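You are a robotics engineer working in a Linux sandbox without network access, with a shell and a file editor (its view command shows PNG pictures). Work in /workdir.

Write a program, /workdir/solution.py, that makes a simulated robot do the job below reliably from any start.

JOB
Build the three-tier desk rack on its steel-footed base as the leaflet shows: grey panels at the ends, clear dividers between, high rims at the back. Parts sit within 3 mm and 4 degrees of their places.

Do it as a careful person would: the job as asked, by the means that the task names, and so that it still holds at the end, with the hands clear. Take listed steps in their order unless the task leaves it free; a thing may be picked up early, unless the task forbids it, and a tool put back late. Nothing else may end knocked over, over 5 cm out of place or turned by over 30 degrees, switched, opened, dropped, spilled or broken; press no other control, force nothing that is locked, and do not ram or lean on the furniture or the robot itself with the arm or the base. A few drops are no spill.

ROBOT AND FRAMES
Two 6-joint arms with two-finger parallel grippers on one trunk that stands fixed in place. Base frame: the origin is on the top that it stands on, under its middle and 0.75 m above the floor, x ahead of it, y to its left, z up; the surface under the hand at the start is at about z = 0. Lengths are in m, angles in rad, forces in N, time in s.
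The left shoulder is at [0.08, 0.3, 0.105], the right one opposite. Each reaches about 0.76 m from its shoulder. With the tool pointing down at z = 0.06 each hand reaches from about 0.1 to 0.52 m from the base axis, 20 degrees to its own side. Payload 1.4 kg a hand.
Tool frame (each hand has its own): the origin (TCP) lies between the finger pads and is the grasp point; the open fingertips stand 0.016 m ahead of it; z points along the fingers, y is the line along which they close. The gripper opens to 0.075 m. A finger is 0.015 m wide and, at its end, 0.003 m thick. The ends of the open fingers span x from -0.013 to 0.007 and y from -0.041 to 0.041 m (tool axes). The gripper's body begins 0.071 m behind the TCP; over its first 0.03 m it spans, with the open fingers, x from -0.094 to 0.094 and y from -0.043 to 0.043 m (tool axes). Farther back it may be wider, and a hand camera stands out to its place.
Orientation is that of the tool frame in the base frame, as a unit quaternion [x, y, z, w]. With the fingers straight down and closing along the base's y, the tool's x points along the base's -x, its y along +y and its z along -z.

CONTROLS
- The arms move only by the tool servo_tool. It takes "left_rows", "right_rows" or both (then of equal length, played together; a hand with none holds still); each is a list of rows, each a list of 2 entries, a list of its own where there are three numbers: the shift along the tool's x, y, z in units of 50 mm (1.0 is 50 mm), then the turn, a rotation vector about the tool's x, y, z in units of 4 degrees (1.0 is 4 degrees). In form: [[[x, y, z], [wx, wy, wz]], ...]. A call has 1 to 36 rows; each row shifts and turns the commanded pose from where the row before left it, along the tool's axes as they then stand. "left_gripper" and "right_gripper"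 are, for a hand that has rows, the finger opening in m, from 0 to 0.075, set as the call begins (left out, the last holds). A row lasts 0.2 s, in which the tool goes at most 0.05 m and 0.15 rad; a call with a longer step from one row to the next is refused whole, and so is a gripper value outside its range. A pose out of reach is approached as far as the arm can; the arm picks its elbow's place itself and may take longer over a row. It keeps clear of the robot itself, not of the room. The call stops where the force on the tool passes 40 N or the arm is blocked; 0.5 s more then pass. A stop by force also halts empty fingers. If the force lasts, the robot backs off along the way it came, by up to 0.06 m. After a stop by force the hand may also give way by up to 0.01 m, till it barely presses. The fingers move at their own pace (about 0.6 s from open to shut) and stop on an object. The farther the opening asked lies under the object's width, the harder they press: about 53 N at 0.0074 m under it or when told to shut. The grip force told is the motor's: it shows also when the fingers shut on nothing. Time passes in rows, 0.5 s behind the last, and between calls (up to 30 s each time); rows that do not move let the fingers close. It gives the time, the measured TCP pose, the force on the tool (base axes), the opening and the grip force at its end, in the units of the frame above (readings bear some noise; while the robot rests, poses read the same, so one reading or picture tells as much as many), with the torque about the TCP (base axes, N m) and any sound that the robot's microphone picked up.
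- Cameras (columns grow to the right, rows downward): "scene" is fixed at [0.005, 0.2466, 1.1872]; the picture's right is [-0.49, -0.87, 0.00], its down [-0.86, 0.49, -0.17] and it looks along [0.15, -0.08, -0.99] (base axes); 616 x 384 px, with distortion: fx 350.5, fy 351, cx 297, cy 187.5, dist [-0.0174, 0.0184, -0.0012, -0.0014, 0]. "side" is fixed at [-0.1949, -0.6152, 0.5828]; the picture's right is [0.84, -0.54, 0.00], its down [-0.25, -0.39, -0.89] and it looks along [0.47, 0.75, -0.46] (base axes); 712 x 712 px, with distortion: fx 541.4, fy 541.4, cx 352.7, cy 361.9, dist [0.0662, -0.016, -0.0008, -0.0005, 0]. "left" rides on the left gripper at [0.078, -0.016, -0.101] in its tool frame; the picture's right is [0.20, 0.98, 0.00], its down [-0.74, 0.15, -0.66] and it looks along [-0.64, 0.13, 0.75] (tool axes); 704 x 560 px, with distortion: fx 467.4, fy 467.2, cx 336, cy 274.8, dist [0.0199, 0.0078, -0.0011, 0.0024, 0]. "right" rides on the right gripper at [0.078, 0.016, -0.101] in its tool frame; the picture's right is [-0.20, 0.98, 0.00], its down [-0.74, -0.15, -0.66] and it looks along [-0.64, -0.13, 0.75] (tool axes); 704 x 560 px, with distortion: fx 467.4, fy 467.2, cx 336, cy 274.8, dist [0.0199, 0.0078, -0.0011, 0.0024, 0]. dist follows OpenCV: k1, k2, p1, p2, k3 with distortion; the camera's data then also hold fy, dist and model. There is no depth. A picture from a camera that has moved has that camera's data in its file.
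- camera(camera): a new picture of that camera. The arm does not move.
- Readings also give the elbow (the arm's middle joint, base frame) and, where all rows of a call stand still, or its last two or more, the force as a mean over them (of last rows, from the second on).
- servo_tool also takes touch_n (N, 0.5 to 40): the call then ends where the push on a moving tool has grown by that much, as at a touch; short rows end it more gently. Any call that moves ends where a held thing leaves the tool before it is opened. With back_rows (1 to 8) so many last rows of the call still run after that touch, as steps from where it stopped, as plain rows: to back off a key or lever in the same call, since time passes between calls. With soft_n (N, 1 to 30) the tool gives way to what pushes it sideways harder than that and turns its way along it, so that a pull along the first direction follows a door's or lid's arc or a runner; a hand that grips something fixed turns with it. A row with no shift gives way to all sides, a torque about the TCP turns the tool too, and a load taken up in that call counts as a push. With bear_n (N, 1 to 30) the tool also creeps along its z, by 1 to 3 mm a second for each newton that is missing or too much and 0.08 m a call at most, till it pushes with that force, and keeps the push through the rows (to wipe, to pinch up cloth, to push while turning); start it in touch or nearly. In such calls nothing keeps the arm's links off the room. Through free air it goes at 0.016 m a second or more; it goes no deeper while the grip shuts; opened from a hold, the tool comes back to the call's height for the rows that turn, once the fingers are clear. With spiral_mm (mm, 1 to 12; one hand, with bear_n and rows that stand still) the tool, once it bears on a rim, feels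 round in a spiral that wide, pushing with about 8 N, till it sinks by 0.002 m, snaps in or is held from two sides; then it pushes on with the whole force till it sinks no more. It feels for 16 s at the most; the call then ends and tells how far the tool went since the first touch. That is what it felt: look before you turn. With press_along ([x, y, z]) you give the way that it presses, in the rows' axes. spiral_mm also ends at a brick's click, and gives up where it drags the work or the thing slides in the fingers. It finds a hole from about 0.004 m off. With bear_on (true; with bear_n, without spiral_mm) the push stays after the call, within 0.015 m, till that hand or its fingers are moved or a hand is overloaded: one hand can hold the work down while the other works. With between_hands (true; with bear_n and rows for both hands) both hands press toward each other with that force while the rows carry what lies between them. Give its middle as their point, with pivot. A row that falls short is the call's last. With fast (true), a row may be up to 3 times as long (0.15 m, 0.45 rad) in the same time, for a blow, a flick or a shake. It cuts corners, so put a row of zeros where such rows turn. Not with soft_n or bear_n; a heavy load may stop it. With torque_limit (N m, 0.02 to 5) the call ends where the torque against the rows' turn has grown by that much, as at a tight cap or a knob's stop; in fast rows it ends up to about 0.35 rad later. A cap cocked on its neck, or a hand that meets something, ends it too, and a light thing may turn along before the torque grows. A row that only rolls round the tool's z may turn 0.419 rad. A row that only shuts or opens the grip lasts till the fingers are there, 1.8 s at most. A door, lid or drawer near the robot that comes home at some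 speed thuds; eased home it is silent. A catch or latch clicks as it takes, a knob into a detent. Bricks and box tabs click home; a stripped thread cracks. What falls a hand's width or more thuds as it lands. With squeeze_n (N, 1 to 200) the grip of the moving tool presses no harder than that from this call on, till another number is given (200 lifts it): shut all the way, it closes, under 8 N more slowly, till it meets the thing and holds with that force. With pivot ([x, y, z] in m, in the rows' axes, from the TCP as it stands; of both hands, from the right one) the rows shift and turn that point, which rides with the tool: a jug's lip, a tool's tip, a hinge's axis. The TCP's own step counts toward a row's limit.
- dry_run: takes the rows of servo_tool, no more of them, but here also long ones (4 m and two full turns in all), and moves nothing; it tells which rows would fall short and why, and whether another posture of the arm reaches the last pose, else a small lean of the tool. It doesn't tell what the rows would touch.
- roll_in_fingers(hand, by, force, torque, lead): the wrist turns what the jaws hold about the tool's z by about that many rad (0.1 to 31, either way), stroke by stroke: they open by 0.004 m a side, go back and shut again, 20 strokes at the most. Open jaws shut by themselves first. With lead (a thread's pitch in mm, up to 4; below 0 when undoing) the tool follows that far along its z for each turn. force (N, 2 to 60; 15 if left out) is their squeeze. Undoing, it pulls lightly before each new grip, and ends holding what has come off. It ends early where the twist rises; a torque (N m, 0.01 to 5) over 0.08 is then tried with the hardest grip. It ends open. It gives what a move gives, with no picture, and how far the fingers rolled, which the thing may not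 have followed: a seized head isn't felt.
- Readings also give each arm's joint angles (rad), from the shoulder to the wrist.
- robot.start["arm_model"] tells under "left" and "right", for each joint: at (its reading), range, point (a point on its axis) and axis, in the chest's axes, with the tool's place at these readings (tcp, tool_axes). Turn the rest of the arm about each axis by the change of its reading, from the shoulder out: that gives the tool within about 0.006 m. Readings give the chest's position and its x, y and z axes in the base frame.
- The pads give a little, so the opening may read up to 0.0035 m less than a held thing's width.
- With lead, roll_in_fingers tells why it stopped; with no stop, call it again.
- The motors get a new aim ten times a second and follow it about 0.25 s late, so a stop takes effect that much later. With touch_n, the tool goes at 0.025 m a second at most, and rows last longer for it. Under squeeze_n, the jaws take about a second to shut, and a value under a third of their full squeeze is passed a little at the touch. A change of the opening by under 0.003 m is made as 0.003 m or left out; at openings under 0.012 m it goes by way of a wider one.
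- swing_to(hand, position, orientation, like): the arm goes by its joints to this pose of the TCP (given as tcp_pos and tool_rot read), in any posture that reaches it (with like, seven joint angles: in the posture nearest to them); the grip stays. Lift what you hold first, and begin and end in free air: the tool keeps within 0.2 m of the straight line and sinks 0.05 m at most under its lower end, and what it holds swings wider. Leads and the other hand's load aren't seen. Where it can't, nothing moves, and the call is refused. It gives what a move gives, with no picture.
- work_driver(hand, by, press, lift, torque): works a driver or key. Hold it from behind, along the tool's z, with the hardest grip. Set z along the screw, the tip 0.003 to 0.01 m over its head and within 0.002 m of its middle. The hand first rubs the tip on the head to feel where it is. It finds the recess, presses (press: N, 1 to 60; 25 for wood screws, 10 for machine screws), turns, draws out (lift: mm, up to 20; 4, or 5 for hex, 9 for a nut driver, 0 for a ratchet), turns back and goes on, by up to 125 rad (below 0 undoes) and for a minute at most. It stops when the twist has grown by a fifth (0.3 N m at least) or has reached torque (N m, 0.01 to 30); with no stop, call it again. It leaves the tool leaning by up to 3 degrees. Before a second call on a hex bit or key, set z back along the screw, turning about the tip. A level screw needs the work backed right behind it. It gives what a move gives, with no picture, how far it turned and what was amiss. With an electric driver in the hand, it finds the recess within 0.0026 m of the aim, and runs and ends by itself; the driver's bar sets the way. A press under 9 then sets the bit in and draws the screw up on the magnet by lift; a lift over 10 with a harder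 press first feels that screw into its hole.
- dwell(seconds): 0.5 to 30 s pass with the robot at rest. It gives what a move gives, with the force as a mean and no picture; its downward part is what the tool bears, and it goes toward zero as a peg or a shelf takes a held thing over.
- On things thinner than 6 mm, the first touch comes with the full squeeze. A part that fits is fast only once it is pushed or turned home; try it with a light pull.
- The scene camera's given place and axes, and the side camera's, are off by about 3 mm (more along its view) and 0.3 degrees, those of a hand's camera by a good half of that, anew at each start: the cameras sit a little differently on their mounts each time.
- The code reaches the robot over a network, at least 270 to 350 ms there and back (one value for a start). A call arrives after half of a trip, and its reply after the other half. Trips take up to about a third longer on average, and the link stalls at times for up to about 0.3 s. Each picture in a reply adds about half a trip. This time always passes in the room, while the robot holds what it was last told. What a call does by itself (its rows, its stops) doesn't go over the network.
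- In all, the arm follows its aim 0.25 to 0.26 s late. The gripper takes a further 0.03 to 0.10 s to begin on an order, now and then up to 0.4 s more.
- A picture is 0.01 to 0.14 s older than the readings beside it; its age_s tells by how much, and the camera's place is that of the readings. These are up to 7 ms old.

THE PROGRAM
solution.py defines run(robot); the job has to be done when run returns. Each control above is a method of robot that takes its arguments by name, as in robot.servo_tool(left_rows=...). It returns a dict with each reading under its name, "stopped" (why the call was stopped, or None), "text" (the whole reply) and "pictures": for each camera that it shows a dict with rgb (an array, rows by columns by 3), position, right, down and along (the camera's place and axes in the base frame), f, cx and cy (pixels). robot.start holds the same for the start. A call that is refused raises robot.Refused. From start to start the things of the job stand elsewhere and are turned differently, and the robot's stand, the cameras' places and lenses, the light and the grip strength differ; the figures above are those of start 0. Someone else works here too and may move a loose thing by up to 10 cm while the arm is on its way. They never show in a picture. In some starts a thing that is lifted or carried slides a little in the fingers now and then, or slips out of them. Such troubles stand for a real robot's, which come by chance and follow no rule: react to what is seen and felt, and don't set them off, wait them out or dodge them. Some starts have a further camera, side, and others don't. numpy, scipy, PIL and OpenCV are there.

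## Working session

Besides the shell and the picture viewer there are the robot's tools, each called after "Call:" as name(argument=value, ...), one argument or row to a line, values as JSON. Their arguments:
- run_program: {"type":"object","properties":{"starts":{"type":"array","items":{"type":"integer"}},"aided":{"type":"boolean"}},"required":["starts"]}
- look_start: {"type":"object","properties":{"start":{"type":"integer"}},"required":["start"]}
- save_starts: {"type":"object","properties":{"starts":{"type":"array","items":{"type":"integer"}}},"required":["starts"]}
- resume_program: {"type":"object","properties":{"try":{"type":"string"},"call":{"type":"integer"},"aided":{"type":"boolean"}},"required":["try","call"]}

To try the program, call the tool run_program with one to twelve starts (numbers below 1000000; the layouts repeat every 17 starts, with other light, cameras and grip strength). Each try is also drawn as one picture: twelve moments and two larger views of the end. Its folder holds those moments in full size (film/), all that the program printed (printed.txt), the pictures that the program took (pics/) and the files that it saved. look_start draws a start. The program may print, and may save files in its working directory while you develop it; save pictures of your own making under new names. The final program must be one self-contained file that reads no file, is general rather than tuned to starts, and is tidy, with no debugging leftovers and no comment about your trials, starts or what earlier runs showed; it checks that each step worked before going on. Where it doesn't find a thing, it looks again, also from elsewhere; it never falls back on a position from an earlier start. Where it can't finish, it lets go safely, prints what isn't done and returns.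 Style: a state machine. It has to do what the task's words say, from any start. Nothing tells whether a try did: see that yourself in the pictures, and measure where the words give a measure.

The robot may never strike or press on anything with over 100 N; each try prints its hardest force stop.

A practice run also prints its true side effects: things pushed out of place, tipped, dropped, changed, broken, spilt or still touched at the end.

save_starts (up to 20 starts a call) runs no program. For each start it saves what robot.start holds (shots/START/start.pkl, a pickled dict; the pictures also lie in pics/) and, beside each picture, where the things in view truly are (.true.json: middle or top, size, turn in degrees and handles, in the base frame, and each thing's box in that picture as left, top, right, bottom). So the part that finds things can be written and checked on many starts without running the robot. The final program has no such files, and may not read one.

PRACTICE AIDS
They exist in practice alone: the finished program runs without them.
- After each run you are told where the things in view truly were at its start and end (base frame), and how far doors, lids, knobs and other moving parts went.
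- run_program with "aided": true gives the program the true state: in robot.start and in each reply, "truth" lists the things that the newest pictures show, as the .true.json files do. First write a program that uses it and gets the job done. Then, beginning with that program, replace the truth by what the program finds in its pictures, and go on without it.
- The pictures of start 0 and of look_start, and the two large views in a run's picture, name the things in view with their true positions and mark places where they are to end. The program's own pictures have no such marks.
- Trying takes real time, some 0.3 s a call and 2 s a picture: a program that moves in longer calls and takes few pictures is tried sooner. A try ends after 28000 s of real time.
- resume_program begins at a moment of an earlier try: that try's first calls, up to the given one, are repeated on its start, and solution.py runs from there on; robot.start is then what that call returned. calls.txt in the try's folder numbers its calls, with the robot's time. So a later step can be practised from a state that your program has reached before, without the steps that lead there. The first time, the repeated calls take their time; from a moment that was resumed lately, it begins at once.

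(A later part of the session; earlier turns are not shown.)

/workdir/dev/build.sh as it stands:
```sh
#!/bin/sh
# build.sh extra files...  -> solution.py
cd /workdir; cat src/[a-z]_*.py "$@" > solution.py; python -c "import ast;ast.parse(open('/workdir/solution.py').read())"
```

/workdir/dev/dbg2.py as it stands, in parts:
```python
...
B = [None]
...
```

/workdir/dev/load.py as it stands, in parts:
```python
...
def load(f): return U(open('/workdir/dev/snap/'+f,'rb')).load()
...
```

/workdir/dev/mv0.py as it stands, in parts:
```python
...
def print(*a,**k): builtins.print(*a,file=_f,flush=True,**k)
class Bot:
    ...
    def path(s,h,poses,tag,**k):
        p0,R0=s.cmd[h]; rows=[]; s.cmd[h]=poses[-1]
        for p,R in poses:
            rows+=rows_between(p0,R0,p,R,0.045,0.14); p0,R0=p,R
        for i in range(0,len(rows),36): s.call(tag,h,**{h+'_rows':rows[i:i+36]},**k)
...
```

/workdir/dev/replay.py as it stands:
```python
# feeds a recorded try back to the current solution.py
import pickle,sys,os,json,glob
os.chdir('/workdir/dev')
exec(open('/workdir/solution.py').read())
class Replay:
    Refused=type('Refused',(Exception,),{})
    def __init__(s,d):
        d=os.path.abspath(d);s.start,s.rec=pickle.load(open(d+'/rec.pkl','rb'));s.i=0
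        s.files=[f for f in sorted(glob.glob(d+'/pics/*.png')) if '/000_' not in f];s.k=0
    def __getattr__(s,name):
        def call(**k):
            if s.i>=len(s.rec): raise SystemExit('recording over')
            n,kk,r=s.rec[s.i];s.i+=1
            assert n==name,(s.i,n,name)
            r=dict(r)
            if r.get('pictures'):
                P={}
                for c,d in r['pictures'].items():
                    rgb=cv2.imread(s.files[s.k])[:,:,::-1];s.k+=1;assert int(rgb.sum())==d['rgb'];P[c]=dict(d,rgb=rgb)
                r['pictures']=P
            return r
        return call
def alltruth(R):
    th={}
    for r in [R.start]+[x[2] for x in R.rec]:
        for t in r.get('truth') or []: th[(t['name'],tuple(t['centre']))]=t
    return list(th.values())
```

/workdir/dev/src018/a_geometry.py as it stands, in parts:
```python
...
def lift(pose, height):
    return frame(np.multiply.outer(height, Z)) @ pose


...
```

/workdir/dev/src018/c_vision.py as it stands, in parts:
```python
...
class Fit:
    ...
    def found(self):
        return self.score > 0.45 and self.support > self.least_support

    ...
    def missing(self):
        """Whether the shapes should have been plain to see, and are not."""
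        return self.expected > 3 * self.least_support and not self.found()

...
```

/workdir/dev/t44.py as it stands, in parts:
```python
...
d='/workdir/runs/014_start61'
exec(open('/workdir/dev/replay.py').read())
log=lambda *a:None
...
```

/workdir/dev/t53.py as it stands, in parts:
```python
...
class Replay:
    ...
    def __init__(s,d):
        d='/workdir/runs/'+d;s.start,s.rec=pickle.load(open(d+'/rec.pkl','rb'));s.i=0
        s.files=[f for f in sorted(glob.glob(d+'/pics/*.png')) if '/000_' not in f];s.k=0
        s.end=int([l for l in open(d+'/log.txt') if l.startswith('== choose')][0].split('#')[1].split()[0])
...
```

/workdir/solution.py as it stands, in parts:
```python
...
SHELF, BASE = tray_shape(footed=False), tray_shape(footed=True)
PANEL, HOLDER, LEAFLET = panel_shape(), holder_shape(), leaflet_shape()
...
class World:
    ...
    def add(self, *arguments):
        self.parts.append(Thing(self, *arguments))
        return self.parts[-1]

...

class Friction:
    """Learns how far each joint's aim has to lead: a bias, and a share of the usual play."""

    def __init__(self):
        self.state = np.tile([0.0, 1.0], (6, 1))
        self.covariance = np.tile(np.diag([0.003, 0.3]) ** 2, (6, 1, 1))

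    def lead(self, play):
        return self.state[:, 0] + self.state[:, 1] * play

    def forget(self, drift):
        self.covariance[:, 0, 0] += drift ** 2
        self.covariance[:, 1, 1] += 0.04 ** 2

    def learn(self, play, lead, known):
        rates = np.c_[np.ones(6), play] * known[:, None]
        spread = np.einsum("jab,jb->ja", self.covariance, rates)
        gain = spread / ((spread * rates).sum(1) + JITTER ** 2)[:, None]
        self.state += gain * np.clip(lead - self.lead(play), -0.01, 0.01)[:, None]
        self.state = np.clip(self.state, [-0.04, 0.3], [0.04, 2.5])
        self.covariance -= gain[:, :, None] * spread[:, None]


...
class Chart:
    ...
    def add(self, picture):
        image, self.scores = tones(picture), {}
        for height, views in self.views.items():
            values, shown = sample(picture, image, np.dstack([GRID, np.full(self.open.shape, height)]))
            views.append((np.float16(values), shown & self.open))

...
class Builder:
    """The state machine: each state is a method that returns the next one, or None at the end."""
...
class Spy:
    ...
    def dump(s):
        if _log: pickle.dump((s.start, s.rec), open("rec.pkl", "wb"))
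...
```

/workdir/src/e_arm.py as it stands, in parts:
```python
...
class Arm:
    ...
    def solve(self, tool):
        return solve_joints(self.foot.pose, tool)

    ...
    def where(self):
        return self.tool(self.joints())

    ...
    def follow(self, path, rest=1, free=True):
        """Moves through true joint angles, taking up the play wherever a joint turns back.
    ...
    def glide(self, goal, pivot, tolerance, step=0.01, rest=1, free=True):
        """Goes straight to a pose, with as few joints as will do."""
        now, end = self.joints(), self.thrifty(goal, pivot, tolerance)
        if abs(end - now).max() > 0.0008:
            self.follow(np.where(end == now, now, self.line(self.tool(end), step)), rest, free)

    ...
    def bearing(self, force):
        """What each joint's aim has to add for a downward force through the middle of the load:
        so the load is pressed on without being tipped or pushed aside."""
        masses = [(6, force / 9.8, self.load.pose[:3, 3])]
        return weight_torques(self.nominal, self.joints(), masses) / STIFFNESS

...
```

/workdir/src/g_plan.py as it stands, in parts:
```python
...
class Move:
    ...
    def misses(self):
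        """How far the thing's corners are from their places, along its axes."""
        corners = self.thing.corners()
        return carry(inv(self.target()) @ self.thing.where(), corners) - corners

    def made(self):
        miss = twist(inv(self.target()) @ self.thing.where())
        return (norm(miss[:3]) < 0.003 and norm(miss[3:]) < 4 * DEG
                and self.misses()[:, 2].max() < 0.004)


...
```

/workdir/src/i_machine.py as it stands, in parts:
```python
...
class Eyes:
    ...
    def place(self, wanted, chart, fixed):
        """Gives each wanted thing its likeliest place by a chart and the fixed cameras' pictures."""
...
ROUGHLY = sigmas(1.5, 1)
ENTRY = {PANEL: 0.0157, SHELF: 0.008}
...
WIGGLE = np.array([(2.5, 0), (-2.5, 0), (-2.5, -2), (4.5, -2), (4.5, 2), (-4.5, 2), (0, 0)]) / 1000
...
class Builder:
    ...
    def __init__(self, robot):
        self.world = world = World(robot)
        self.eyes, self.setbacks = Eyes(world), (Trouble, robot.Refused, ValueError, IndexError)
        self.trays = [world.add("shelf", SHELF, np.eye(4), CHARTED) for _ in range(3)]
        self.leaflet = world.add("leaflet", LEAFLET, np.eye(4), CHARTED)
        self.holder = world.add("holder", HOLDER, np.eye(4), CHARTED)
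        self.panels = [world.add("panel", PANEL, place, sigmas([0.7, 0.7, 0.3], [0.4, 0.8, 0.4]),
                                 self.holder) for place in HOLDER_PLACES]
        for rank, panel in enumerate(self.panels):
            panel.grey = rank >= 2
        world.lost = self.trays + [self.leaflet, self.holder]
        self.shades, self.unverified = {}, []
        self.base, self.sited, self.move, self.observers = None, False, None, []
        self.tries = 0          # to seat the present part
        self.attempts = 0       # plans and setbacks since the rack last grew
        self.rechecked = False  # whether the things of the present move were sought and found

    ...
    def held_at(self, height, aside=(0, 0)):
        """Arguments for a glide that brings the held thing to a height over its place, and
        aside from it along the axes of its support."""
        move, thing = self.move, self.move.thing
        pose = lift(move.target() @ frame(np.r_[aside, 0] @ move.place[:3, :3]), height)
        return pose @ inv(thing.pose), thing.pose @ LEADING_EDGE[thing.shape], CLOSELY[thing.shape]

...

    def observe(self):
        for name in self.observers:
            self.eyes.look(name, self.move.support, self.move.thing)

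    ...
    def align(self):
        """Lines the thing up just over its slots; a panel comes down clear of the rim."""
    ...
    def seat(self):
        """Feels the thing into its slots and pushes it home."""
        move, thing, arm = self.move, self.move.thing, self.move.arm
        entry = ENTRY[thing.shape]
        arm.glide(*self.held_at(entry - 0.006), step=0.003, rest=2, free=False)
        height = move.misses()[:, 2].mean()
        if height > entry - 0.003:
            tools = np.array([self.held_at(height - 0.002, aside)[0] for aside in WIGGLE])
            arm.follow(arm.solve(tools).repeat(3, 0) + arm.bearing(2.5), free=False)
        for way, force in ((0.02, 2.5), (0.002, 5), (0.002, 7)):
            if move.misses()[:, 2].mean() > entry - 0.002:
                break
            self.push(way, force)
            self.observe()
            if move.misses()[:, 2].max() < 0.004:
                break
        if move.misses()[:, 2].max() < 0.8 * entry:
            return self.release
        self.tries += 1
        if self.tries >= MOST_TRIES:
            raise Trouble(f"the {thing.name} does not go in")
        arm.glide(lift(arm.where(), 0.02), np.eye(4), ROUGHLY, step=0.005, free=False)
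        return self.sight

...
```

```bash
cd /workdir && sed -n '/== seat  #334/,/== release  #410/p' runs/018_start150/log.txt | grep -v " fit " | awk '/^==/{p=($2=="seat"); if(p){print last; print $0}; next} /-> off/{last=$0} p||/TROUB/{print}' | sed 's/ | /|/g; s/  */ /g; s/in hand \[[^]]*\]//' | cut -c1-170; python dev/seatstat.py panel,divider runs/01[78]_*/log.txt | cut -c1-170 | tail -22
```

```text
== seat #334 t1118 real 3201
 #335 t1126 r n5 at [ 0.513 -0.2076 0.2138] miss [ 1.8 -0.3 5.5| 0.18 -1.23 0.17] dq [ -2 -3 -10 -4 6 5] F [5.5, -2.0, 3.7] w 0.0053
 #336 t1132 r n21 at [ 0.5144 -0.2082 0.2134] miss [ 3.7 3.3 14.5| 1.24 -2.96 0.75] dq [ 0 -12 -16 -20 28 2] F [5.7, -1.8, 4.5] w 0.0053
 #337 t1134 r n6 at [ 0.5161 -0.2085 0.2269] miss [ 1.8 -0.3 -6.5|-0.87 0.74 -0.31] dq [ 5 10 1 -2 -19 -4] F [-6.6, 2.4, -4.7] w 0.0053
 -> off [ 1.3 -0.9 22.2| 0.54 0.17 0.14] doubt [0.4 0.4 0.4]  true ([1.5, -0.0, 21.6], 'yaw', 1.0, 'tilt', 0)
== seat #353 t1168 real 3300
 #354 t1175 r n6 at [ 0.5132 -0.2084 0.2146] miss [ 2.0 0.7 7.0| 0.19 -1.41 0.14] dq [ 0 -6 -10 -8 5 0] F [6.3, -2.4, 4.1] w 0.0053
 #355 t1180 r n21 at [ 0.5137 -0.2093 0.2141] miss [ 2.8 2.6 13.9| 1.27 -2.79 0.49] dq [ -2 -18 -6 -26 27 -3] F [6.1, -2.5, 4.6] w 0.0053
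!! TROUBLE the grey panel does not go in
 -> off [ 0.1 -0.0 20.2| 0.60 0.01 -0.27] doubt [1. 0.8 0.8]  true ([0.2, 0.6, 20.6], 'yaw', 0.0, 'tilt', 1)
== seat #370 t1238 real 3495
 #371 t1245 r n5 at [ 0.5114 -0.2081 0.2133] miss [ 0.2 -0.1 5.8|-0.13 -1.36 0.14] dq [ 0 -13 1 -8 0 5] F [4.0, -0.2, 1.2] w 0.0053
 #372 t1251 r n21 at [ 0.5135 -0.2091 0.2134] miss [ 2.9 2.7 14.7| 1.53 -2.98 0.66] dq [ -3 -18 -6 -25 33 1] F [4.6, -1.9, 4.6] w 0.0053
 #373 t1253 r n6 at [ 0.5143 -0.2091 0.2302] miss [ 0.8 -0.1 -3.2|-0.77 -0.09 -0.21] dq [ 4 -4 14 -13 -15 -2] F [-5.8, 3.3, -5.3] w 0.0053
 -> off [ 0.5 1.3 19.4|-1.01 0.21 0.42] doubt [1. 0.7 0.7]  true ([0.8, 1.9, 19.6], 'yaw', 0.0, 'tilt', 2)
== seat #381 t1265 real 3547
 #382 t1272 r n5 at [ 0.5127 -0.206 0.2131] miss [ 1.4 -0.1 6.2| 0.09 -1.08 -0.24] dq [ 0 -10 -3 -12 0 -8] F [6.3, -2.1, 4.5] w 0.0053
 #383 t1277 r n21 at [ 0.5122 -0.2059 0.2121] miss [ 1.6 5.6 14.2| 1.56 -2.75 0.89] dq [ 4 -20 -1 -29 32 -5] F [5.9, -2.1, 5.0] w 0.0053
 #384 t1280 r n6 at [ 0.5131 -0.2083 0.2306] miss [ 0.9 -2.4 -1.5|-0.91 -0.15 -0.50] dq [ 0 -3 4 -5 -18 0] F [-6.6, 3.8, -5.6] w 0.0053
 -> off [ 0.9 0.6 21.9|-0.92 -0.02 -0.47] doubt [0.4 0.5 0.4]  true ([1.1, 0.9, 21.6], 'yaw', 0.0, 'tilt', 1)
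== seat #405 t1324 real 3651
 #406 t1332 r n6 at [ 0.5116 -0.206 0.2122] miss [ 0.5 1.0 5.1| 0.40 -0.66 0.02] dq [ 0 -6 -5 -5 7 -6] F [7.0, -2.4, 3.6] w 0.0053
 #407 t1338 r n21 at [ 0.512 -0.2063 0.1991] miss [ 1.4 6.2 1.9| 1.26 -0.76 0.90] dq [ 7 1 5 -20 24 -2] F [5.0, -1.2, 1.3] w 0.0053
 #408 t1340 r n6 at [ 0.5112 -0.2084 0.195 ] miss [ 1.4 2.5 11.0| 1.64 -1.54 0.49] dq [ -3 -9 -11 -8 32 -3] F [-1.7, 1.0, 2.9] w 0.0053
 -> off [ 0.6 2.2 -0.9|-0.19 -0.16 0.09] doubt [0.6 1.5 1.2]  true ([-1.1, 1.2, -0.4], 'yaw', 0.0, 'tilt', 0)
 -> off [ 0.7 0.2 -0.8|-0.05 -0.09 -0.11] doubt [0.5 0.6 0.6]  true ([-1.1, 1.2, -0.4], 'yaw', 0.0, 'tilt', 0)
018_start136 ok  true [0.1, 0.3] est [0.0, 1.7] miss [-0.8  0.5] 5.0 grey panel by right lean 30 gr [0.159 0.207 0.069] -10 on base
018_start136 ok  true [-0.5, -0.2] est [0.2, 0.3] miss [-1.2 -0.5] 4.2 clear divider by right lean 40 [0.317 0.178 0.069] -11 on base
018_start150 ok  true [-0.1, -0.6] est [0.7, -0.2] miss [ 1.4 -0.1] 6.8 grey panel by right lean 40 gr [ 0.521 -0.179  0.069] -19 on base
018_start150 ok  true [-0.8, 1.0] est [-0.8, 0.1] miss [-1.5 -0.4] 4.0 clear divider by right lean 20 [ 0.438 -0.151  0.069] -19 on base
018_start150 BAD true [2.4, 0.3] est [2.7, -0.6] miss [3.8 0.3] 6.8 grey panel by right lean 60 gr [ 0.522 -0.179  0.171] -18 on shelf
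018_start150 BAD true [0.2, 0.6] est [0.6, -0.1] miss [3.8 2.7] 5.7 grey panel by right lean 60 gr [ 0.522 -0.179  0.171] -18 on shelf
018_start150 BAD true [-0.1, 1.5] est [0.2, 1.0] miss [1.8 0.3] 5.5 grey panel by right lean 60 gr [ 0.522 -0.179  0.171] -18 on shelf
018_start150 BAD true [1.5, -0.0] est [1.3, -0.9] miss [1.7 1.3] 7.0 grey panel by right lean 60 gr [ 0.522 -0.179  0.171] -18 on shelf
018_start150 BAD true [0.2, 0.6] est [0.1, -0.0] miss [ 0.2 -0. ] 5.8 grey panel by right lean 60 gr [ 0.522 -0.179  0.171] -18 on shelf
018_start150 BAD true [0.8, 1.9] est [0.5, 1.3] miss [1.4 0.3] 6.2 grey panel by right lean 60 gr [ 0.522 -0.179  0.171] -18 on shelf
018_start150 ok  true [1.1, 0.9] est [0.9, 0.6] miss [0.2 1.1] 5.1 grey panel by right lean 60 gr [ 0.522 -0.179  0.171] -18 on shelf
018_start150 ok  true [0.4, -0.3] est [0.8, -0.6] miss [2.1 1.5] 4.6 grey panel by right lean 60 gr [ 0.286 -0.099  0.171] -19 on shelf
018_start151 ok  true [-0.2, 0.5] est [-0.6, -0.2] miss [-0.2 -0.3] 3.7 grey panel by right lean 40 gr [0.361 0.072 0.171] 171 on shelf
018_start152 ok  true [0.5, -2.7] est [0.1, -1.0] miss [ 0.5 -0.3] 3.6 grey panel by left lean 30 gri [0.401 0.501 0.069] 62 on base
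018_start154 BAD true [-5.6, -2.7] est [-5.3, -1.6] miss [-2.   0.7] 6.6 clear divider by right lean 10 [0.259 0.028 0.069] 143 on base
018_start154 ok  true [-0.8, 0.5] est [-0.7, 0.2] miss [-1.3  1.9] 5.0 grey panel by right lean 20 gr [0.128 0.124 0.07 ] 143 on base
018_start155 ok  true [0.7, 0.4] est [1.1, 0.2] miss [0.6 0.1] 3.2 grey panel by right lean 60 gr [0.439 0.14  0.17 ] -50 on shelf
018_start156 ok  true [-0.2, 0.3] est [0.1, -0.8] miss [ 0.7 -0.7] 3.7 grey panel by right lean 60 gr [0.203 0.271 0.069] -38 on base
018_start156 ok  true [-0.6, -1.0] est [-0.5, -0.3] miss [-1.2 -0.2] 4.0 grey panel by right lean 30 gr [0.398 0.116 0.069] -38 on base
018_start156 ok  true [1.6, -0.5] est [0.7, -1.5] miss [-0.1  0.9] 4.6 grey panel by right lean 60 gr [0.398 0.116 0.171] -38 on shelf
018_start157 ok  true [0.5, -0.4] est [-0.2, -1.3] miss [-0.3  0.4] 4.1 grey panel by right lean 10 gr [0.118 0.055 0.069] -22 on base
direct: mean [ 0.16  0.06 -0.02  0.14  0.04 -0.09] sd [0.98 1.19 0.81 0.83 0.52 0.82]
```

```bash
cd /workdir && cat > dev/snap2.py <<'EOF'
# replays a try with its own solution.py and pickles the Builder at the first state that begins at or after a call
import pickle,sys,os,json,glob,io
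d=os.path.abspath('/workdir/runs/'+sys.argv[1]);os.chdir('/workdir/dev');CALL=int(sys.argv[2])
src=open('/workdir/dev/replay.py').read().replace("'/workdir/solution.py'",repr(d+'/solution.py'));exec(src)
log=lambda *a:None;draw=lambda *a:None
SH=dict(PANEL=PANEL,SHELF=SHELF,BASE=BASE,HOLDER=HOLDER,LEAFLET=LEAFLET)
class P(pickle.Pickler):
    def persistent_id(s,o):
        if isinstance(o,Shape): return [k for k,v in SH.items() if v is o][0]
        if isinstance(o,Spy): return 'robot'
        if isinstance(o,type) and o.__name__ in ('Refused','Trouble','Builder','Eyes','World','Thing','Arm','Move','Picture','Friction'): return o.__name__
b=Builder(Spy(Replay(d)));state=b.begin
while state and b.world.robot.n<CALL:
    try: state=state()
    except b.setbacks as e: b.attempts+=1;state=b.recover
print(state.__name__,b.world.robot.n)
P(open('/workdir/dev/snap/%s_%d.pkl'%(sys.argv[1],b.world.robot.n),'wb')).dump(b)
EOF
export OMP_NUM_THREADS=1 OPENBLAS_NUM_THREADS=1; time timeout 570 python dev/snap2.py 018_start150 264 2>&1 | tail; ls -la dev/snap | tail -3; python dev/seatstat.py panel,divider runs/01[78]_*/log.txt | head -1;  python dev/seatstat.py shelf runs/01[78]_*/log.txt | cut -c1-150
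```

```text
drwxr-xr-x 19 agent agent 4096 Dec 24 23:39 ..
drwxr-xr-x  2 agent agent 4096 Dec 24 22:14 017_start136
drwxr-xr-x  2 agent agent 4096 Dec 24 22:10 017_start143
113 seats; direct 65 by wiggle 35 failed 13
32 seats; direct 31 by wiggle 1 failed 0
017_start103 ok  true [-1.3, 0.6] est [-0.4, 0.9] miss [1.3 0.8] 4.0 shelf by left lean 42 grip [0. [0.248 0.02  0.212] -18 on shelf
direct: mean [ 0.04 -0.18  0.07  0.03  0.13  0.18] sd [0.78 0.88 0.51 0.69 0.53 0.4 ]
real	9m30.024s
user	9m27.912s
sys	0m1.050s
```

```bash
cd /workdir && export OMP_NUM_THREADS=1 OPENBLAS_NUM_THREADS=1; time python dev/snap2.py 018_start150 264 2>&1 | tail -5
```

```text
Still running in the background as job /tmp/bash_jobs.1000/06dd2949738e (pid 11141).
```

```bash
cd /workdir && cat > dev/peck.py <<'EOF'
# development only: trials of seating from a snapshot
class _U(pickle.Unpickler):
    def persistent_load(s, k): return s.spy if k == "robot" else s.spy.Refused if k == "Refused" else globals()[k]
def run(robot):
    u = _U(open("/workdir/dev/snap/018_start150_264.pkl", "rb")); spy = u.spy = Spy(robot); self = B[0] = u.load()
    move, thing, arm = self.move, self.move.thing, self.move.arm; entry = ENTRY[PANEL]
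    for k in range(18):
        self.align(); self.now = "peck"; gain = (0.7, 0.0, 1.0)[k % 3]; aside = np.zeros(2); out = []
        for i in range(5):
            arm.glide(*self.held_at(entry - 0.006, aside), step=0.003, rest=2, free=False)
            height, stray = move.misses()[:, 2].mean(), move.place[:2, :2] @ move.misses()[::2, :2].mean(0)
            out.append("aim %s stray %s h %.1f" % ((aside * 1000).round(1), (stray * 1000).round(1), height * 1000))
            if height > entry - 0.003:
                tools = np.array([self.held_at(height - 0.002, a)[0] for a in WIGGLE])
                arm.follow(arm.solve(tools).repeat(3, 0) + arm.bearing(2.5), free=False)
                out[-1] += " w %.1f" % (move.misses()[:, 2].mean() * 1000)
            if move.misses()[:, 2].mean() < entry - 0.002: break
            aside -= gain * stray
            arm.glide(*self.held_at(entry + 0.006, aside), step=0.003)
        builtins.print(k, "gain", gain, "pecks", i + 1, " | ".join(out), flush=True)
        arm.glide(lift(arm.where(), 0.03), np.eye(4), ROUGHLY, step=0.005, free=False)
        self.observe()
EOF
sleep 100; ls dev/snap
```

```text
017_start136
017_start143
018_start150_264.pkl
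```

```bash
cd /workdir && cat /tmp/bash_jobs.1000/06dd2949738e/stdout; dev/build.sh dev/dbg.py dev/dbg2.py dev/peck.py
```

```text
align 264
```

Call:
resume_program(
  try="018_start150",
  call=264,
  aided=true,
)

```text
start 150: the program ran to its end; ended at 1670 s after 328 calls; force stops 0; side effects: rack uprightc is still touched; picture: runs/019_start150/film.png
truly, at the start (base frame, m): rack base middle [0.331, -0.135, 0.029], turned -92.0 degrees; grey end panel middle [0.293, -0.365, 0.055], turned -90.0 degrees; clear rack divider middle [0.293, -0.409, 0.055], turned -90.0 degrees; grey end panel middle [0.293, -0.453, 0.055], turned -90.0 degrees; black rack shelf middle [0.188, 0.098, 0.025], turned -88.0 degrees; grey end panel middle [0.293, -0.497, 0.055], turned -90.0 degrees; clear rack divider middle [0.293, -0.541, 0.055], turned -90.0 degrees; grey end panel middle [0.293, -0.585, 0.055], turned -90.0 degrees; black rack shelf middle [0.399, 0.223, 0.025], turned -83.0 degrees; leaflet middle [0.562, -0.493, 0.133], turned -97.0 degrees
truly, at the end (base frame, m): rack base middle [0.407, -0.138, 0.029], turned 161.0 degrees; grey end panel middle [0.289, -0.098, 0.069], turned -19.0 degrees; clear rack divider middle [0.441, -0.149, 0.069], turned -19.0 degrees; grey end panel middle [0.525, -0.179, 0.208], turned -19.0 degrees; black rack shelf middle [0.407, -0.138, 0.135], turned 161.0 degrees; grey end panel middle [0.293, -0.497, 0.055], turned -90.0 degrees; clear rack divider middle [0.293, -0.541, 0.055], turned -90.0 degrees; grey end panel middle [0.524, -0.178, 0.069], turned -19.0 degrees; black rack shelf middle [0.399, 0.223, 0.025], turned -83.0 degrees; leaflet middle [0.562, -0.493, 0.133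], turned -97.0 degrees
0 gain 0.7 pecks 1 aim [0. 0.] stray [1.  0.1] h 8.3
1 gain 0.0 pecks 1 aim [0. 0.] stray [0.6 0.8] h 10.0
2 gain 1.0 pecks 1 aim [0. 0.] stray [-0.9 -0.6] h 14.1 w 0.6
3 gain 0.7 pecks 1 aim [0. 0.] stray [-3.7 -1.7] h 17.0 w 3.1
4 gain 0.0 pecks 1 aim [0. 0.] stray [-1.3 -0.4] h 14.1 w 1.6
5 gain 1.0 pecks 1 aim [0. 0.] stray [-1.1 -0.9] h 14.2 w 1.9
6 gain 0.7 pecks 1 aim [0. 0.] stray [0.1 0.4] h 10.7
7 gain 0.0 pecks 1 aim [0. 0.] stray [-1.1 -1.9] h 14.5 w 0.7
8 gain 1.0 pecks 1 aim [0. 0.] stray [-0.  0.] h 8.9
9 gain 0.7 pecks 1 aim [0. 0.] stray [-1.4 -1. ] h 14.8 w 3.4
10 gain 0.0 pecks 1 aim [0. 0.] stray [-1.3 -0.1] h 11.1
11 gain 1.0 pecks 2 aim [0. 0.] stray [-3.9 -2.2] h 16.3 w 15.0 | aim [3.9 2.2] stray [0.7 0.2] h 13.0 w 0.6
12 gain 0.7 pecks 2 aim [0. 0.] stray [-5.9 -1.7] h 17.0 w 15.6 | aim [4.1 1.2] stray [-1.9 -1.7] h 16.0 w 5.1
13 gain 0.0 pecks 1 aim [0. 0.] stray [-0.   0.3] h 8.4
14 gain 1.0 pecks 1 aim [0. 0.] stray [-0.4  0.7] h 15.4 w 1.6
15 gain 0.7 pecks 1 aim [0. 0.] stray [-3.5 -0.5] h 16.6 w 2.3
16 gain 0.0 pecks 2 aim [0. 0.] stray [-3.   0.4] h 15.6 w 15.1 | aim [0. 0.] stray [-0.6  0.2] h 9.7
17 gain 1.0 pecks 1 aim [0. 0.] stray [0.7 0.7] h 5.5
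```

```bash
cd /workdir && python - <<'EOF'
def sub(f,a,b):
    s=open(f).read();assert s.count(a)==1,(f,a,s.count(a));open(f,'w').write(s.replace(a,b))
M='src/i_machine.py'
sub(M,'''        entry = ENTRY[thing.shape]
        arm.glide(*self.held_at(entry - 0.006), step=0.003, rest=2, free=False)
        height = move.misses()[:, 2].mean()
        if height > entry - 0.003:
            tools = np.array([self.held_at(height - 0.002, aside)[0] for aside in WIGGLE])
            arm.follow(arm.solve(tools).repeat(3, 0) + arm.bearing(2.5), free=False)
        for way, force in ((0.02, 2.5), (0.002, 5), (0.002, 7)):
            if move.misses()[:, 2].mean() > entry - 0.002:
                break
''','''        entry = ENTRY[thing.shape]
        self.feel(entry)
        for way, force in ((0.02, 2.5), (0.002, 5), (0.002, 7)):
            if move.height() > entry - 0.002:
                break
''')
sub(M,'''    def observe(self):
''','''    def feel(self, entry):
        """Lowers the held thing into the mouths of its slots, at that height over its place.
        Where it comes down beside them it is wiggled, and then lifted and aimed anew."""
        move, arm, aside = self.move, self.move.arm, np.zeros(2)
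        for _ in range(3):
            arm.glide(*self.held_at(entry - 0.006, aside), step=0.003, rest=2, free=False)
            stray = move.place[:2, :2] @ move.misses()[::2, :2].mean(0)
            if move.height() > entry - 0.003:
                tools = np.array([self.held_at(move.height() - 0.002, way)[0] for way in WIGGLE])
                arm.follow(arm.solve(tools).repeat(3, 0) + arm.bearing(2.5), free=False)
            if move.height() < entry - 0.002:
                return
            aside = np.clip(aside - 0.7 * stray, -0.005, 0.005)
            arm.glide(*self.held_at(entry + 0.006, aside), step=0.003, free=False)

    def observe(self):
''')
sub(M,"arm.glide(lift(arm.where(), 0.02), np.eye(4), ROUGHLY, step=0.005, free=False)","arm.glide(lift(arm.where(), 0.015), np.eye(4), ROUGHLY, step=0.005, free=False)")
sub('src/g_plan.py','''    def made(self):
''','''    def height(self):
        return self.misses()[:, 2].mean()

    def made(self):
''')
EOF
sed -n '/INJECTED offsets/,/== release  #148/p' runs/018_start154/log.txt | grep -v " wide \|miss\|leaflet" | sed 's/ | /|/g; s/  */ /g; s/in hand \[[^]]*\]//' | cut -c1-150 | head -44
```

```text
!! INJECTED offsets
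== sight #94 t408 real 1250
 #95 fit right shelf x1 score 0.18 sup 22/ 133 d [ -6.4 -0.8 6.9| 0.06 0.61 0.09] need 31 0.5s
 #95 fit right base x2 score 0.26 sup 443/1200 d [ -2.5 11.8 -0.7| 1.28 -0.36 1.04] need 32 1.0s
 #95 fit right clear divider x1 score 0.67 sup 73/ 104 d [ 0.1 0.6 -0.1| 0.36 0.00 -0.02] need 24 0.4s
 -> off [ 1.5 -0.6 53.3| 0.57 -0.41 0.31] doubt [1. 1.6 1.9]  true ([3.2, -1.1, 51.6], 'yaw', -179.0, 'tilt', 0)
 viewpoint left ['base', 'clear divider'] cost 0.94 [-1.74 -0.57 2.18 1.29 0.57 -1.07] 2.1s
 route left <lambda> (0.12, 0.4, 0.025) corners 3 gaps [94. 43.] goal [-1.74 -0.57 2.18 1.29 0.57 -1.07] 1.6s
 #98 fit left base x2 score 0.53 sup 626/ 875 d [-16.1 -7.4 0.0|-0.38 0.44 -2.19] need 35 1.4s
 #98 fit left holder x5 score 0.70 sup 264/ 366 d [ -1.1 2.7 -1.7|-0.11 -0.49 -0.24] need 29 2.3s
 #98 fit left clear divider x1 score 0.14 sup 25/ 159 d [ 2.8 -3.4 -2.6| 0.22 -0.28 0.17] need 30 0.7s
 -> off [ 13.4 -8.1 64.7|-1.65 0.09 1.61] doubt [1.7 1.7 1.6]  true ([3.0, -2.5, 52.6], 'yaw', -179.0, 'tilt', 1)
== align #98 t425 real 1300
 #101 fit right shelf x1 score 0.10 sup 4/ 31 d [ -0.7 0.0 1.0| 0.03 0.08 0.01] need 29 0.7s
 #101 fit right shelf x1 score 0.14 sup 5/ 28 d [ -0.4 -0.3 0.4| 0.02 0.03 0.05] need 27 0.3s
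 #101 fit right base x2 score 0.44 sup 701/1358 d [ 0.2 8.9 0.1| 0.67 -0.44 1.80] need 31 2.5s
 #101 fit right clear divider x1 score 0.26 sup 31/ 89 d [ 1.1 -4.8 0.9| 0.54 0.07 -0.91] need 26 0.7s
 -> off [-10.0 6.7 46.4| 2.56 -0.61 -1.86] doubt [1. 1.4 2. ]  true ([-9.4, 5.7, 36.6], 'yaw', 179.0, 'tilt', 2)
 #102 fit left base x2 score 0.40 sup 477/ 919 d [ -9.1 -2.9 1.7|-0.84 0.22 -1.02] need 27 2.9s
 #102 fit left holder x5 score 0.70 sup 282/ 395 d [ -0.8 1.1 -1.0|-0.10 -0.36 0.14] need 25 1.4s
 #102 fit left clear divider x1 score 0.66 sup 64/ 123 d [ -4.1 -9.1 -2.2|-0.72 0.10 -0.87] need 27 0.2s
 -> off [ -3.5 2.9 44.2| 1.95 -0.42 -0.85] doubt [1.2 1. 1. ]  true ([-9.4, 5.7, 36.6], 'yaw', 179.0, 'tilt', 2)
 #106 fit right shelf x1 score 0.14 sup 8/ 50 d [ -0.9 -0.4 1.0| 0.03 0.09 0.04] need 30 1.3s
 #106 fit right shelf x1 score 0.43 sup 80/ 37 d [ -8.4 -26.0 -6.4|-0.70 -0.23 2.29] need 28 0.5s
 #106 fit right base x2 score 0.51 sup 663/1198 d [ 0.5 4.6 -0.8| 0.74 -0.60 1.58] need 31 0.9s
 #106 fit right clear divider x1 score 0.45 sup 56/ 101 d [ -0.4 0.8 0.5| 0.19 0.91 -0.03] need 24 0.0s
 -> off [-10.1 6.3 37.4| 2.77 0.02 -1.42] doubt [1. 2.4 3.8]  true ([-8.8, 4.9, 35.6], 'yaw', -180.0, 'tilt', 3)
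 #107 fit left base x2 score 0.63 sup 673/ 884 d [-10.7 -3.1 -0.4|-0.35 0.23 -1.25] need 27 2.6s
 #107 fit left holder x5 score 0.68 sup 283/ 404 d [ -1.1 2.2 -1.7| 0.17 -0.23 0.55] need 24 2.4s
 #107 fit left clear divider x1 score 0.83 sup 70/ 89 d [ -0.2 -2.7 -0.7|-0.30 -0.19 0.08] need 29 0.7s
 -> off [ -8.9 5.1 36.3| 2.45 0.29 -1.00] doubt [0.8 0.8 0.9]  true ([-8.8, 4.9, 35.6], 'yaw', -180.0, 'tilt', 3)
 #109 fit right shelf x1 score 0.70 sup 35/ 65 d [ -3.6 -16.2 -0.8|-0.26 -0.04 0.96] need 28 1.3s
 #109 fit right shelf x1 score 0.69 sup 65/ 89 d [ -0.2 0.1 -0.7|-0.03 -0.06 -0.03] need 23 0.1s
 #109 fit right base x2 score 0.74 sup 547/ 711 d [ -0.1 -0.2 1.1|-0.17 -0.01 -0.50] need 26 2.2s
 #109 fit right clear divider x1 score 0.64 sup 65/ 96 d [ -0.1 0.3 0.4| 0.18 0.12 -0.03] need 24 0.1s
 -> off [ 1.3 -13.4 45.1|-1.21 -0.06 -0.23] doubt [0.8 0.9 1. ]  true ([1.4, -13.7, 43.6], 'yaw', -179.0, 'tilt', 1)
 #110 fit left base x2 score 0.82 sup 757/ 892 d [ -0.4 0.4 -0.1| 0.21 -0.17 -0.02] need 23 0.1s
 #110 fit left holder x5 score 0.70 sup 353/ 498 d [ -0.8 0.9 -1.4| 0.05 -0.29 0.37] need 24 1.5s
 #110 fit left clear divider x1 score 0.88 sup 71/ 75 d [ 0.7 -0.5 -0.8| 0.33 -0.18 0.14] need 23 0.1s
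 -> off [ 1.7 -13.7 44.3|-0.97 -0.16 -0.10] doubt [0.7 0.6 0.7]  true ([2.0, -14.5, 43.6], 'yaw', -179.0, 'tilt', 1)
 #112 fit right shelf x1 score 0.75 sup 28/ 44 d [ -2.9 -5.7 0.7|-0.10 0.06 0.22] need 27 1.0s
 #112 fit right shelf x1 score 0.69 sup 58/ 79 d [ -0.1 0.2 -0.5|-0.02 -0.02 -0.04] need 23 0.1s
 #112 fit right base x2 score 0.73 sup 741/1003 d [ 0.4 1.1 0.9| 0.02 -0.05 -0.31] need 25 1.9s
 #112 fit right clear divider x1 score 0.71 sup 73/ 98 d [ 0.0 0.3 0.3| 0.08 0.06 0.05] need 23 0.2s
```

```bash
cd /workdir && for f in runs/01[2-8]_*/log.txt; do grep -n "TROUBLE the .* is not where it was" $f | while IFS=: read n rest; do w=$(echo $rest | awk '{print $4}'); echo -n "$(basename $(dirname $f)) $w: "; head -$n $f | tail -14 | grep " fit .* $w " | tail -2 | sed 's/.*score \([0-9.]*\) sup *\([0-9]*\)\/ *\([0-9]*\).*need/\1 \2\/\3 need/; s/ [0-9.]*s$//' | tr '\n' ';'; tail -n +$n $f | grep -m1 "found $w" | cut -c9-60 | tr '\n' ' '; head -$n $f | grep "found $w" | tail -1| cut -c9-60; done; done
```

```text
012_start51 grey:    #212 fit right grey panel x1 score 0.42 sup   31/  67 d [  0.1   0.6  -1.3 |  0.09  0.03  0.14];   #212 fit right grey panel x1 score 0.43 sup   31/  67 d [  0.0   0.6  -1.3 |  0.08  0.11  0.13];012_start54 grey:    #191 fit right grey panel x1 score 0.43 sup   45/  98 d [  0.0  -0.3  -0.2 | -0.39 -0.24  0.05];   #191 fit right grey panel x1 score 0.46 sup   53/  98 d [ -0.1  -1.5  -4.2 | -3.55  0.04 -0.01];012_start56 shelf:    #255 fit left  shelf      x1 score 0.05 sup   56/ 828 d [ -0.4   0.1  -3.5 |  0.34  0.08 -0.18];   #255 fit left  shelf      x1 score 0.10 sup  169/ 828 d [ 13.8  42.6  -7.0 |  1.29  0.03 -5.53]; shelf [0.2428 0.0388 0.1103] 133.0  shelf [0.483  0.3675 0.0001] 85.3
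012_start63 grey:    #231 fit left  grey panel x1 score 0.30 sup   72/ 204 d [ -2.0  -0.4 -10.7 | -0.27  0.41 -0.18];   #231 fit left  grey panel x1 score 0.32 sup   72/ 204 d [ -2.1  -1.4 -10.9 | -1.41  1.02  0.69];012_start65 grey:    #208 fit right grey panel x1 score 0.37 sup   37/  94 d [  0.1  -0.3  -0.1 | -0.28 -0.16 -0.15];   #208 fit right grey panel x1 score 0.38 sup   38/  94 d [  0.0  -1.0  -0.7 | -1.28 -0.10 -0.22];012_start65 grey:    #212 fit right grey panel x1 score 0.36 sup   36/  94 d [  0.1  -0.3  -0.2 | -0.36 -0.18 -0.20];   #212 fit right grey panel x1 score 0.38 sup   38/  94 d [  0.1  -0.9  -0.6 | -1.25 -0.12 -0.27];012_start65 grey:    #216 fit right grey panel x1 score 0.35 sup   35/  94 d [  0.1  -0.3  -0.2 | -0.43 -0.18 -0.21];   #216 fit right grey panel x1 score 0.36 sup   36/  94 d [  0.1  -0.9  -0.6 | -1.25 -0.13 -0.28];012_start65 grey:    #220 fit right grey panel x1 score 0.35 sup   35/  94 d [  0.1  -0.4  -0.2 | -0.50 -0.19 -0.22];   #220 fit right grey panel x1 score 0.36 sup   36/  94 d [  0.1  -0.9  -0.6 | -1.24 -0.13 -0.28];015_start55 shelf: 0.16 133/761 need 32;0.18 137/761 need 65 wide; shelf [0.2403 0.0037 0.1101] -20.9  shelf [ 0.471   0.3876 -0.    ] 88.3
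015_start85 holder: 0.42 70/145 need 27;0.44 71/145 need 72 wide; holder [ 0.243  -0.125  -0.0007] -89.8  holder [ 0.2428 -0.1264  0.0015] -89.7
015_start96 shelf: 0.06 50/741 need 34;0.07 50/741 need 87 wide; shelf [ 0.5025  0.5098 -0.    ] -98.9  shelf [0.146  0.5354 0.    ] -28.7
016_start116 holder: 0.45 157/344 need 29;0.45 157/344 need 83 wide; holder [ 0.3012 -0.4685 -0.0008] -89.6
017_start138 base: 0.07 83/802 need 26;0.09 87/802 need 79 wide; base [0.3347 0.3639 0.008 ] -87.1  base [0.2326 0.3599 0.0079] -84.3
017_start139 shelf: 0.17 144/787 need 35;0.18 147/787 need 80 wide; shelf [0.4071 0.5842 0.    ] -103.0  shelf [0.155  0.5741 0.0001] -45.1
017_start141 base: 0.21 264/648 need 48;0.44 491/648 need 72 wide; base [0.2435 0.0476 0.0081] 140.8  base [0.2424 0.0261 0.008 ] 76.7
018_start155 holder: 0.42 51/117 need 27;0.42 51/117 need 71 wide; holder [ 0.291   0.0272 -0.0003] -89.7  holder [ 0.2931  0.0275 -0.0006] -90.1
```

```bash
cd /workdir && python - <<'EOF'
def sub(f,a,b):
    s=open(f).read();assert s.count(a)==1,(f,a,s.count(a));open(f,'w').write(s.replace(a,b))
sub('src/c_vision.py','return self.expected > 3 * self.least_support and not self.found()','return self.expected > 3 * self.least_support and self.score < 0.35')
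sub('src/i_machine.py','ValueError, IndexError)','ValueError, LookupError)')
EOF
dev/build.sh; awk 'length>100{print FILENAME":"FNR": "length}' src/*.py | tr '\n' ' '; python -m pyflakes solution.py 2>&1 | head -3; python -m pycodestyle --version 2>&1 | head -1; python - <<'EOF'
import ast,re,collections
src=open('/workdir/solution.py').read();t=ast.parse(src)
words=collections.Counter(re.findall(r'\w+',src))
names=set()
for n in ast.walk(t):
    if isinstance(n,(ast.FunctionDef,ast.ClassDef)): names.add(n.name)
    if isinstance(n,ast.Name) and isinstance(n.ctx,ast.Store): names.add(n.id)
    if isinstance(n,ast.Attribute) and isinstance(n.ctx,ast.Store): names.add(n.attr)
    if isinstance(n,ast.arg): names.add(n.arg)
print('\nonce:',[n for n in names if words[n]==1])
for f in ast.walk(t):
    if isinstance(f,ast.FunctionDef):
        st={n.id for n in ast.walk(f) if isinstance(n,ast.Name) and isinstance(n.ctx,ast.Store)}|{a.arg for a in f.args.args}
        ld={n.id for n in ast.walk(f) if isinstance(n,ast.Name) and isinstance(n.ctx,ast.Load)}
        if st-ld-{'_'}: print(f.name,st-ld-{'_'})
EOF
```

```text
src/b_shapes.py:72: 101 src/c_vision.py:115: 101 src/c_vision.py:235: 101 src/d_world.py:51: 105 src/e_arm.py:212: 101 src/e_arm.py:280: 104 src/f_route.py:59: 104 src/f_route.py:62: 101 src/f_route.py:100: 101 src/f_route.py:250: 102 src/g_plan.py:7: 109 src/g_plan.py:17: 103 src/g_plan.py:75: 104 src/g_plan.py:103: 108 src/g_plan.py:126: 102 src/g_plan.py:127: 105 src/g_plan.py:163: 104 src/g_plan.py:275: 109 src/h_survey.py:60: 102 src/h_survey.py:64: 105 src/h_survey.py:78: 103 src/h_survey.py:111: 104 src/h_survey.py:112: 104 src/i_machine.py:40: 105 src/i_machine.py:63: 101 src/i_machine.py:74: 110 src/i_machine.py:103: 101 src/i_machine.py:109: 101 src/i_machine.py:113: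 101 src/i_machine.py:143: 103 src/i_machine.py:229: 103 src/i_machine.py:286: 101 src/i_machine.py:302: 104 src/i_machine.py:303: 101 src/i_machine.py:329: 103 src/i_machine.py:453: 107 
python3.13: No module named pyflakes
python3.13: No module named pycodestyle
once: ['run']
lookup {'self'}
match {'scores'}
watch {'self'}
```

```bash
cd /workdir && ls && ls dev && wc -l src/*.py && cat dev/build.sh && cat dev/fk.sh
```

```text
dev
pics
runs
shots
solution.py
src
src_v1
start0
view
alignstat.py
base0.py
bl.pkl
build.sh
d7.pkl
dbg.py
dbg2.py
doubtstat.py
dry_rows.pkl
e1.py
e2.py
e3.py
e4.py
e5.py
e6.py
e7.py
e8.py
enh.py
exp_dry.py
f3.txt
fake.py
fit4.pkl
fk.sh
inject.py
kin0.py
lay.py
lays.py
lays.sh
lib0.py
load.py
mont.py
moves.py
mv0.py
n1.py
n2.py
noside.py
o0.txt
o1.txt
o14.txt
o3.txt
off.py
old.py
ov
peck.py
reach.pkl
rec.pkl
replay.py
resurvey.py
seats.py
seatstat.py
sets.pkl
slides.py
snap
snap.py
snap2.py
sol012.py
src012
src014
src015
src018
src_v1
t1.py
t10.py
t11.py
t12.py
t13.py
t14.py
t15.py
t16.py
t17.py
t18.py
t19.py
t2.py
t20.py
t21.py
t22.py
t23.py
t24.py
t25.py
t26.py
t27.py
t28.py
t29.py
t3.py
t30.py
t31.py
t32.py
t33.py
t34.py
t35.py
t36.py
t37.py
t38.py
t39.py
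t4.py
t40.py
t41.py
t42.py
t43.py
t44.py
t45.py
t46.py
t47.py
t48.py
t49.py
t5.py
t50.py
t51.py
t52.py
t53.py
t54.py
t55.py
t6.py
t7.py
t8.py
t9.py
tmp35
tmp37
tmp39
tmp41
tmp43
tmp44
tmp45
tmp47
tmp48
tmp50
trk0.py
vis0.py
   194 src/a_geometry.py
   109 src/b_shapes.py
   235 src/c_vision.py
   188 src/d_world.py
   284 src/e_arm.py
   274 src/f_route.py
   288 src/g_plan.py
   136 src/h_survey.py
   560 src/i_machine.py
  2268 total
#!/bin/sh
# build.sh extra files...  -> solution.py
cd /workdir; cat src/[a-z]_*.py "$@" > solution.py; python -c "import ast;ast.parse(open('/workdir/solution.py').read())"
#!/bin/bash
cd /workdir/dev; export OMP_NUM_THREADS=1 OPENBLAS_NUM_THREADS=1
printf '%s\n' "$@" | xargs -P2 -I{} sh -c 'python fake.py {} > /tmp/fk{} 2>&1'
for n in "$@"; do f=/tmp/fk$n; echo "$n: $(grep -c '^####' $f) moves; $(grep '^==' $f | tail -1); $(grep -E '^!!|Error|built|Not done' $f | sort | uniq -c | tr -s ' ' | tr '\n' ';')"; done
```

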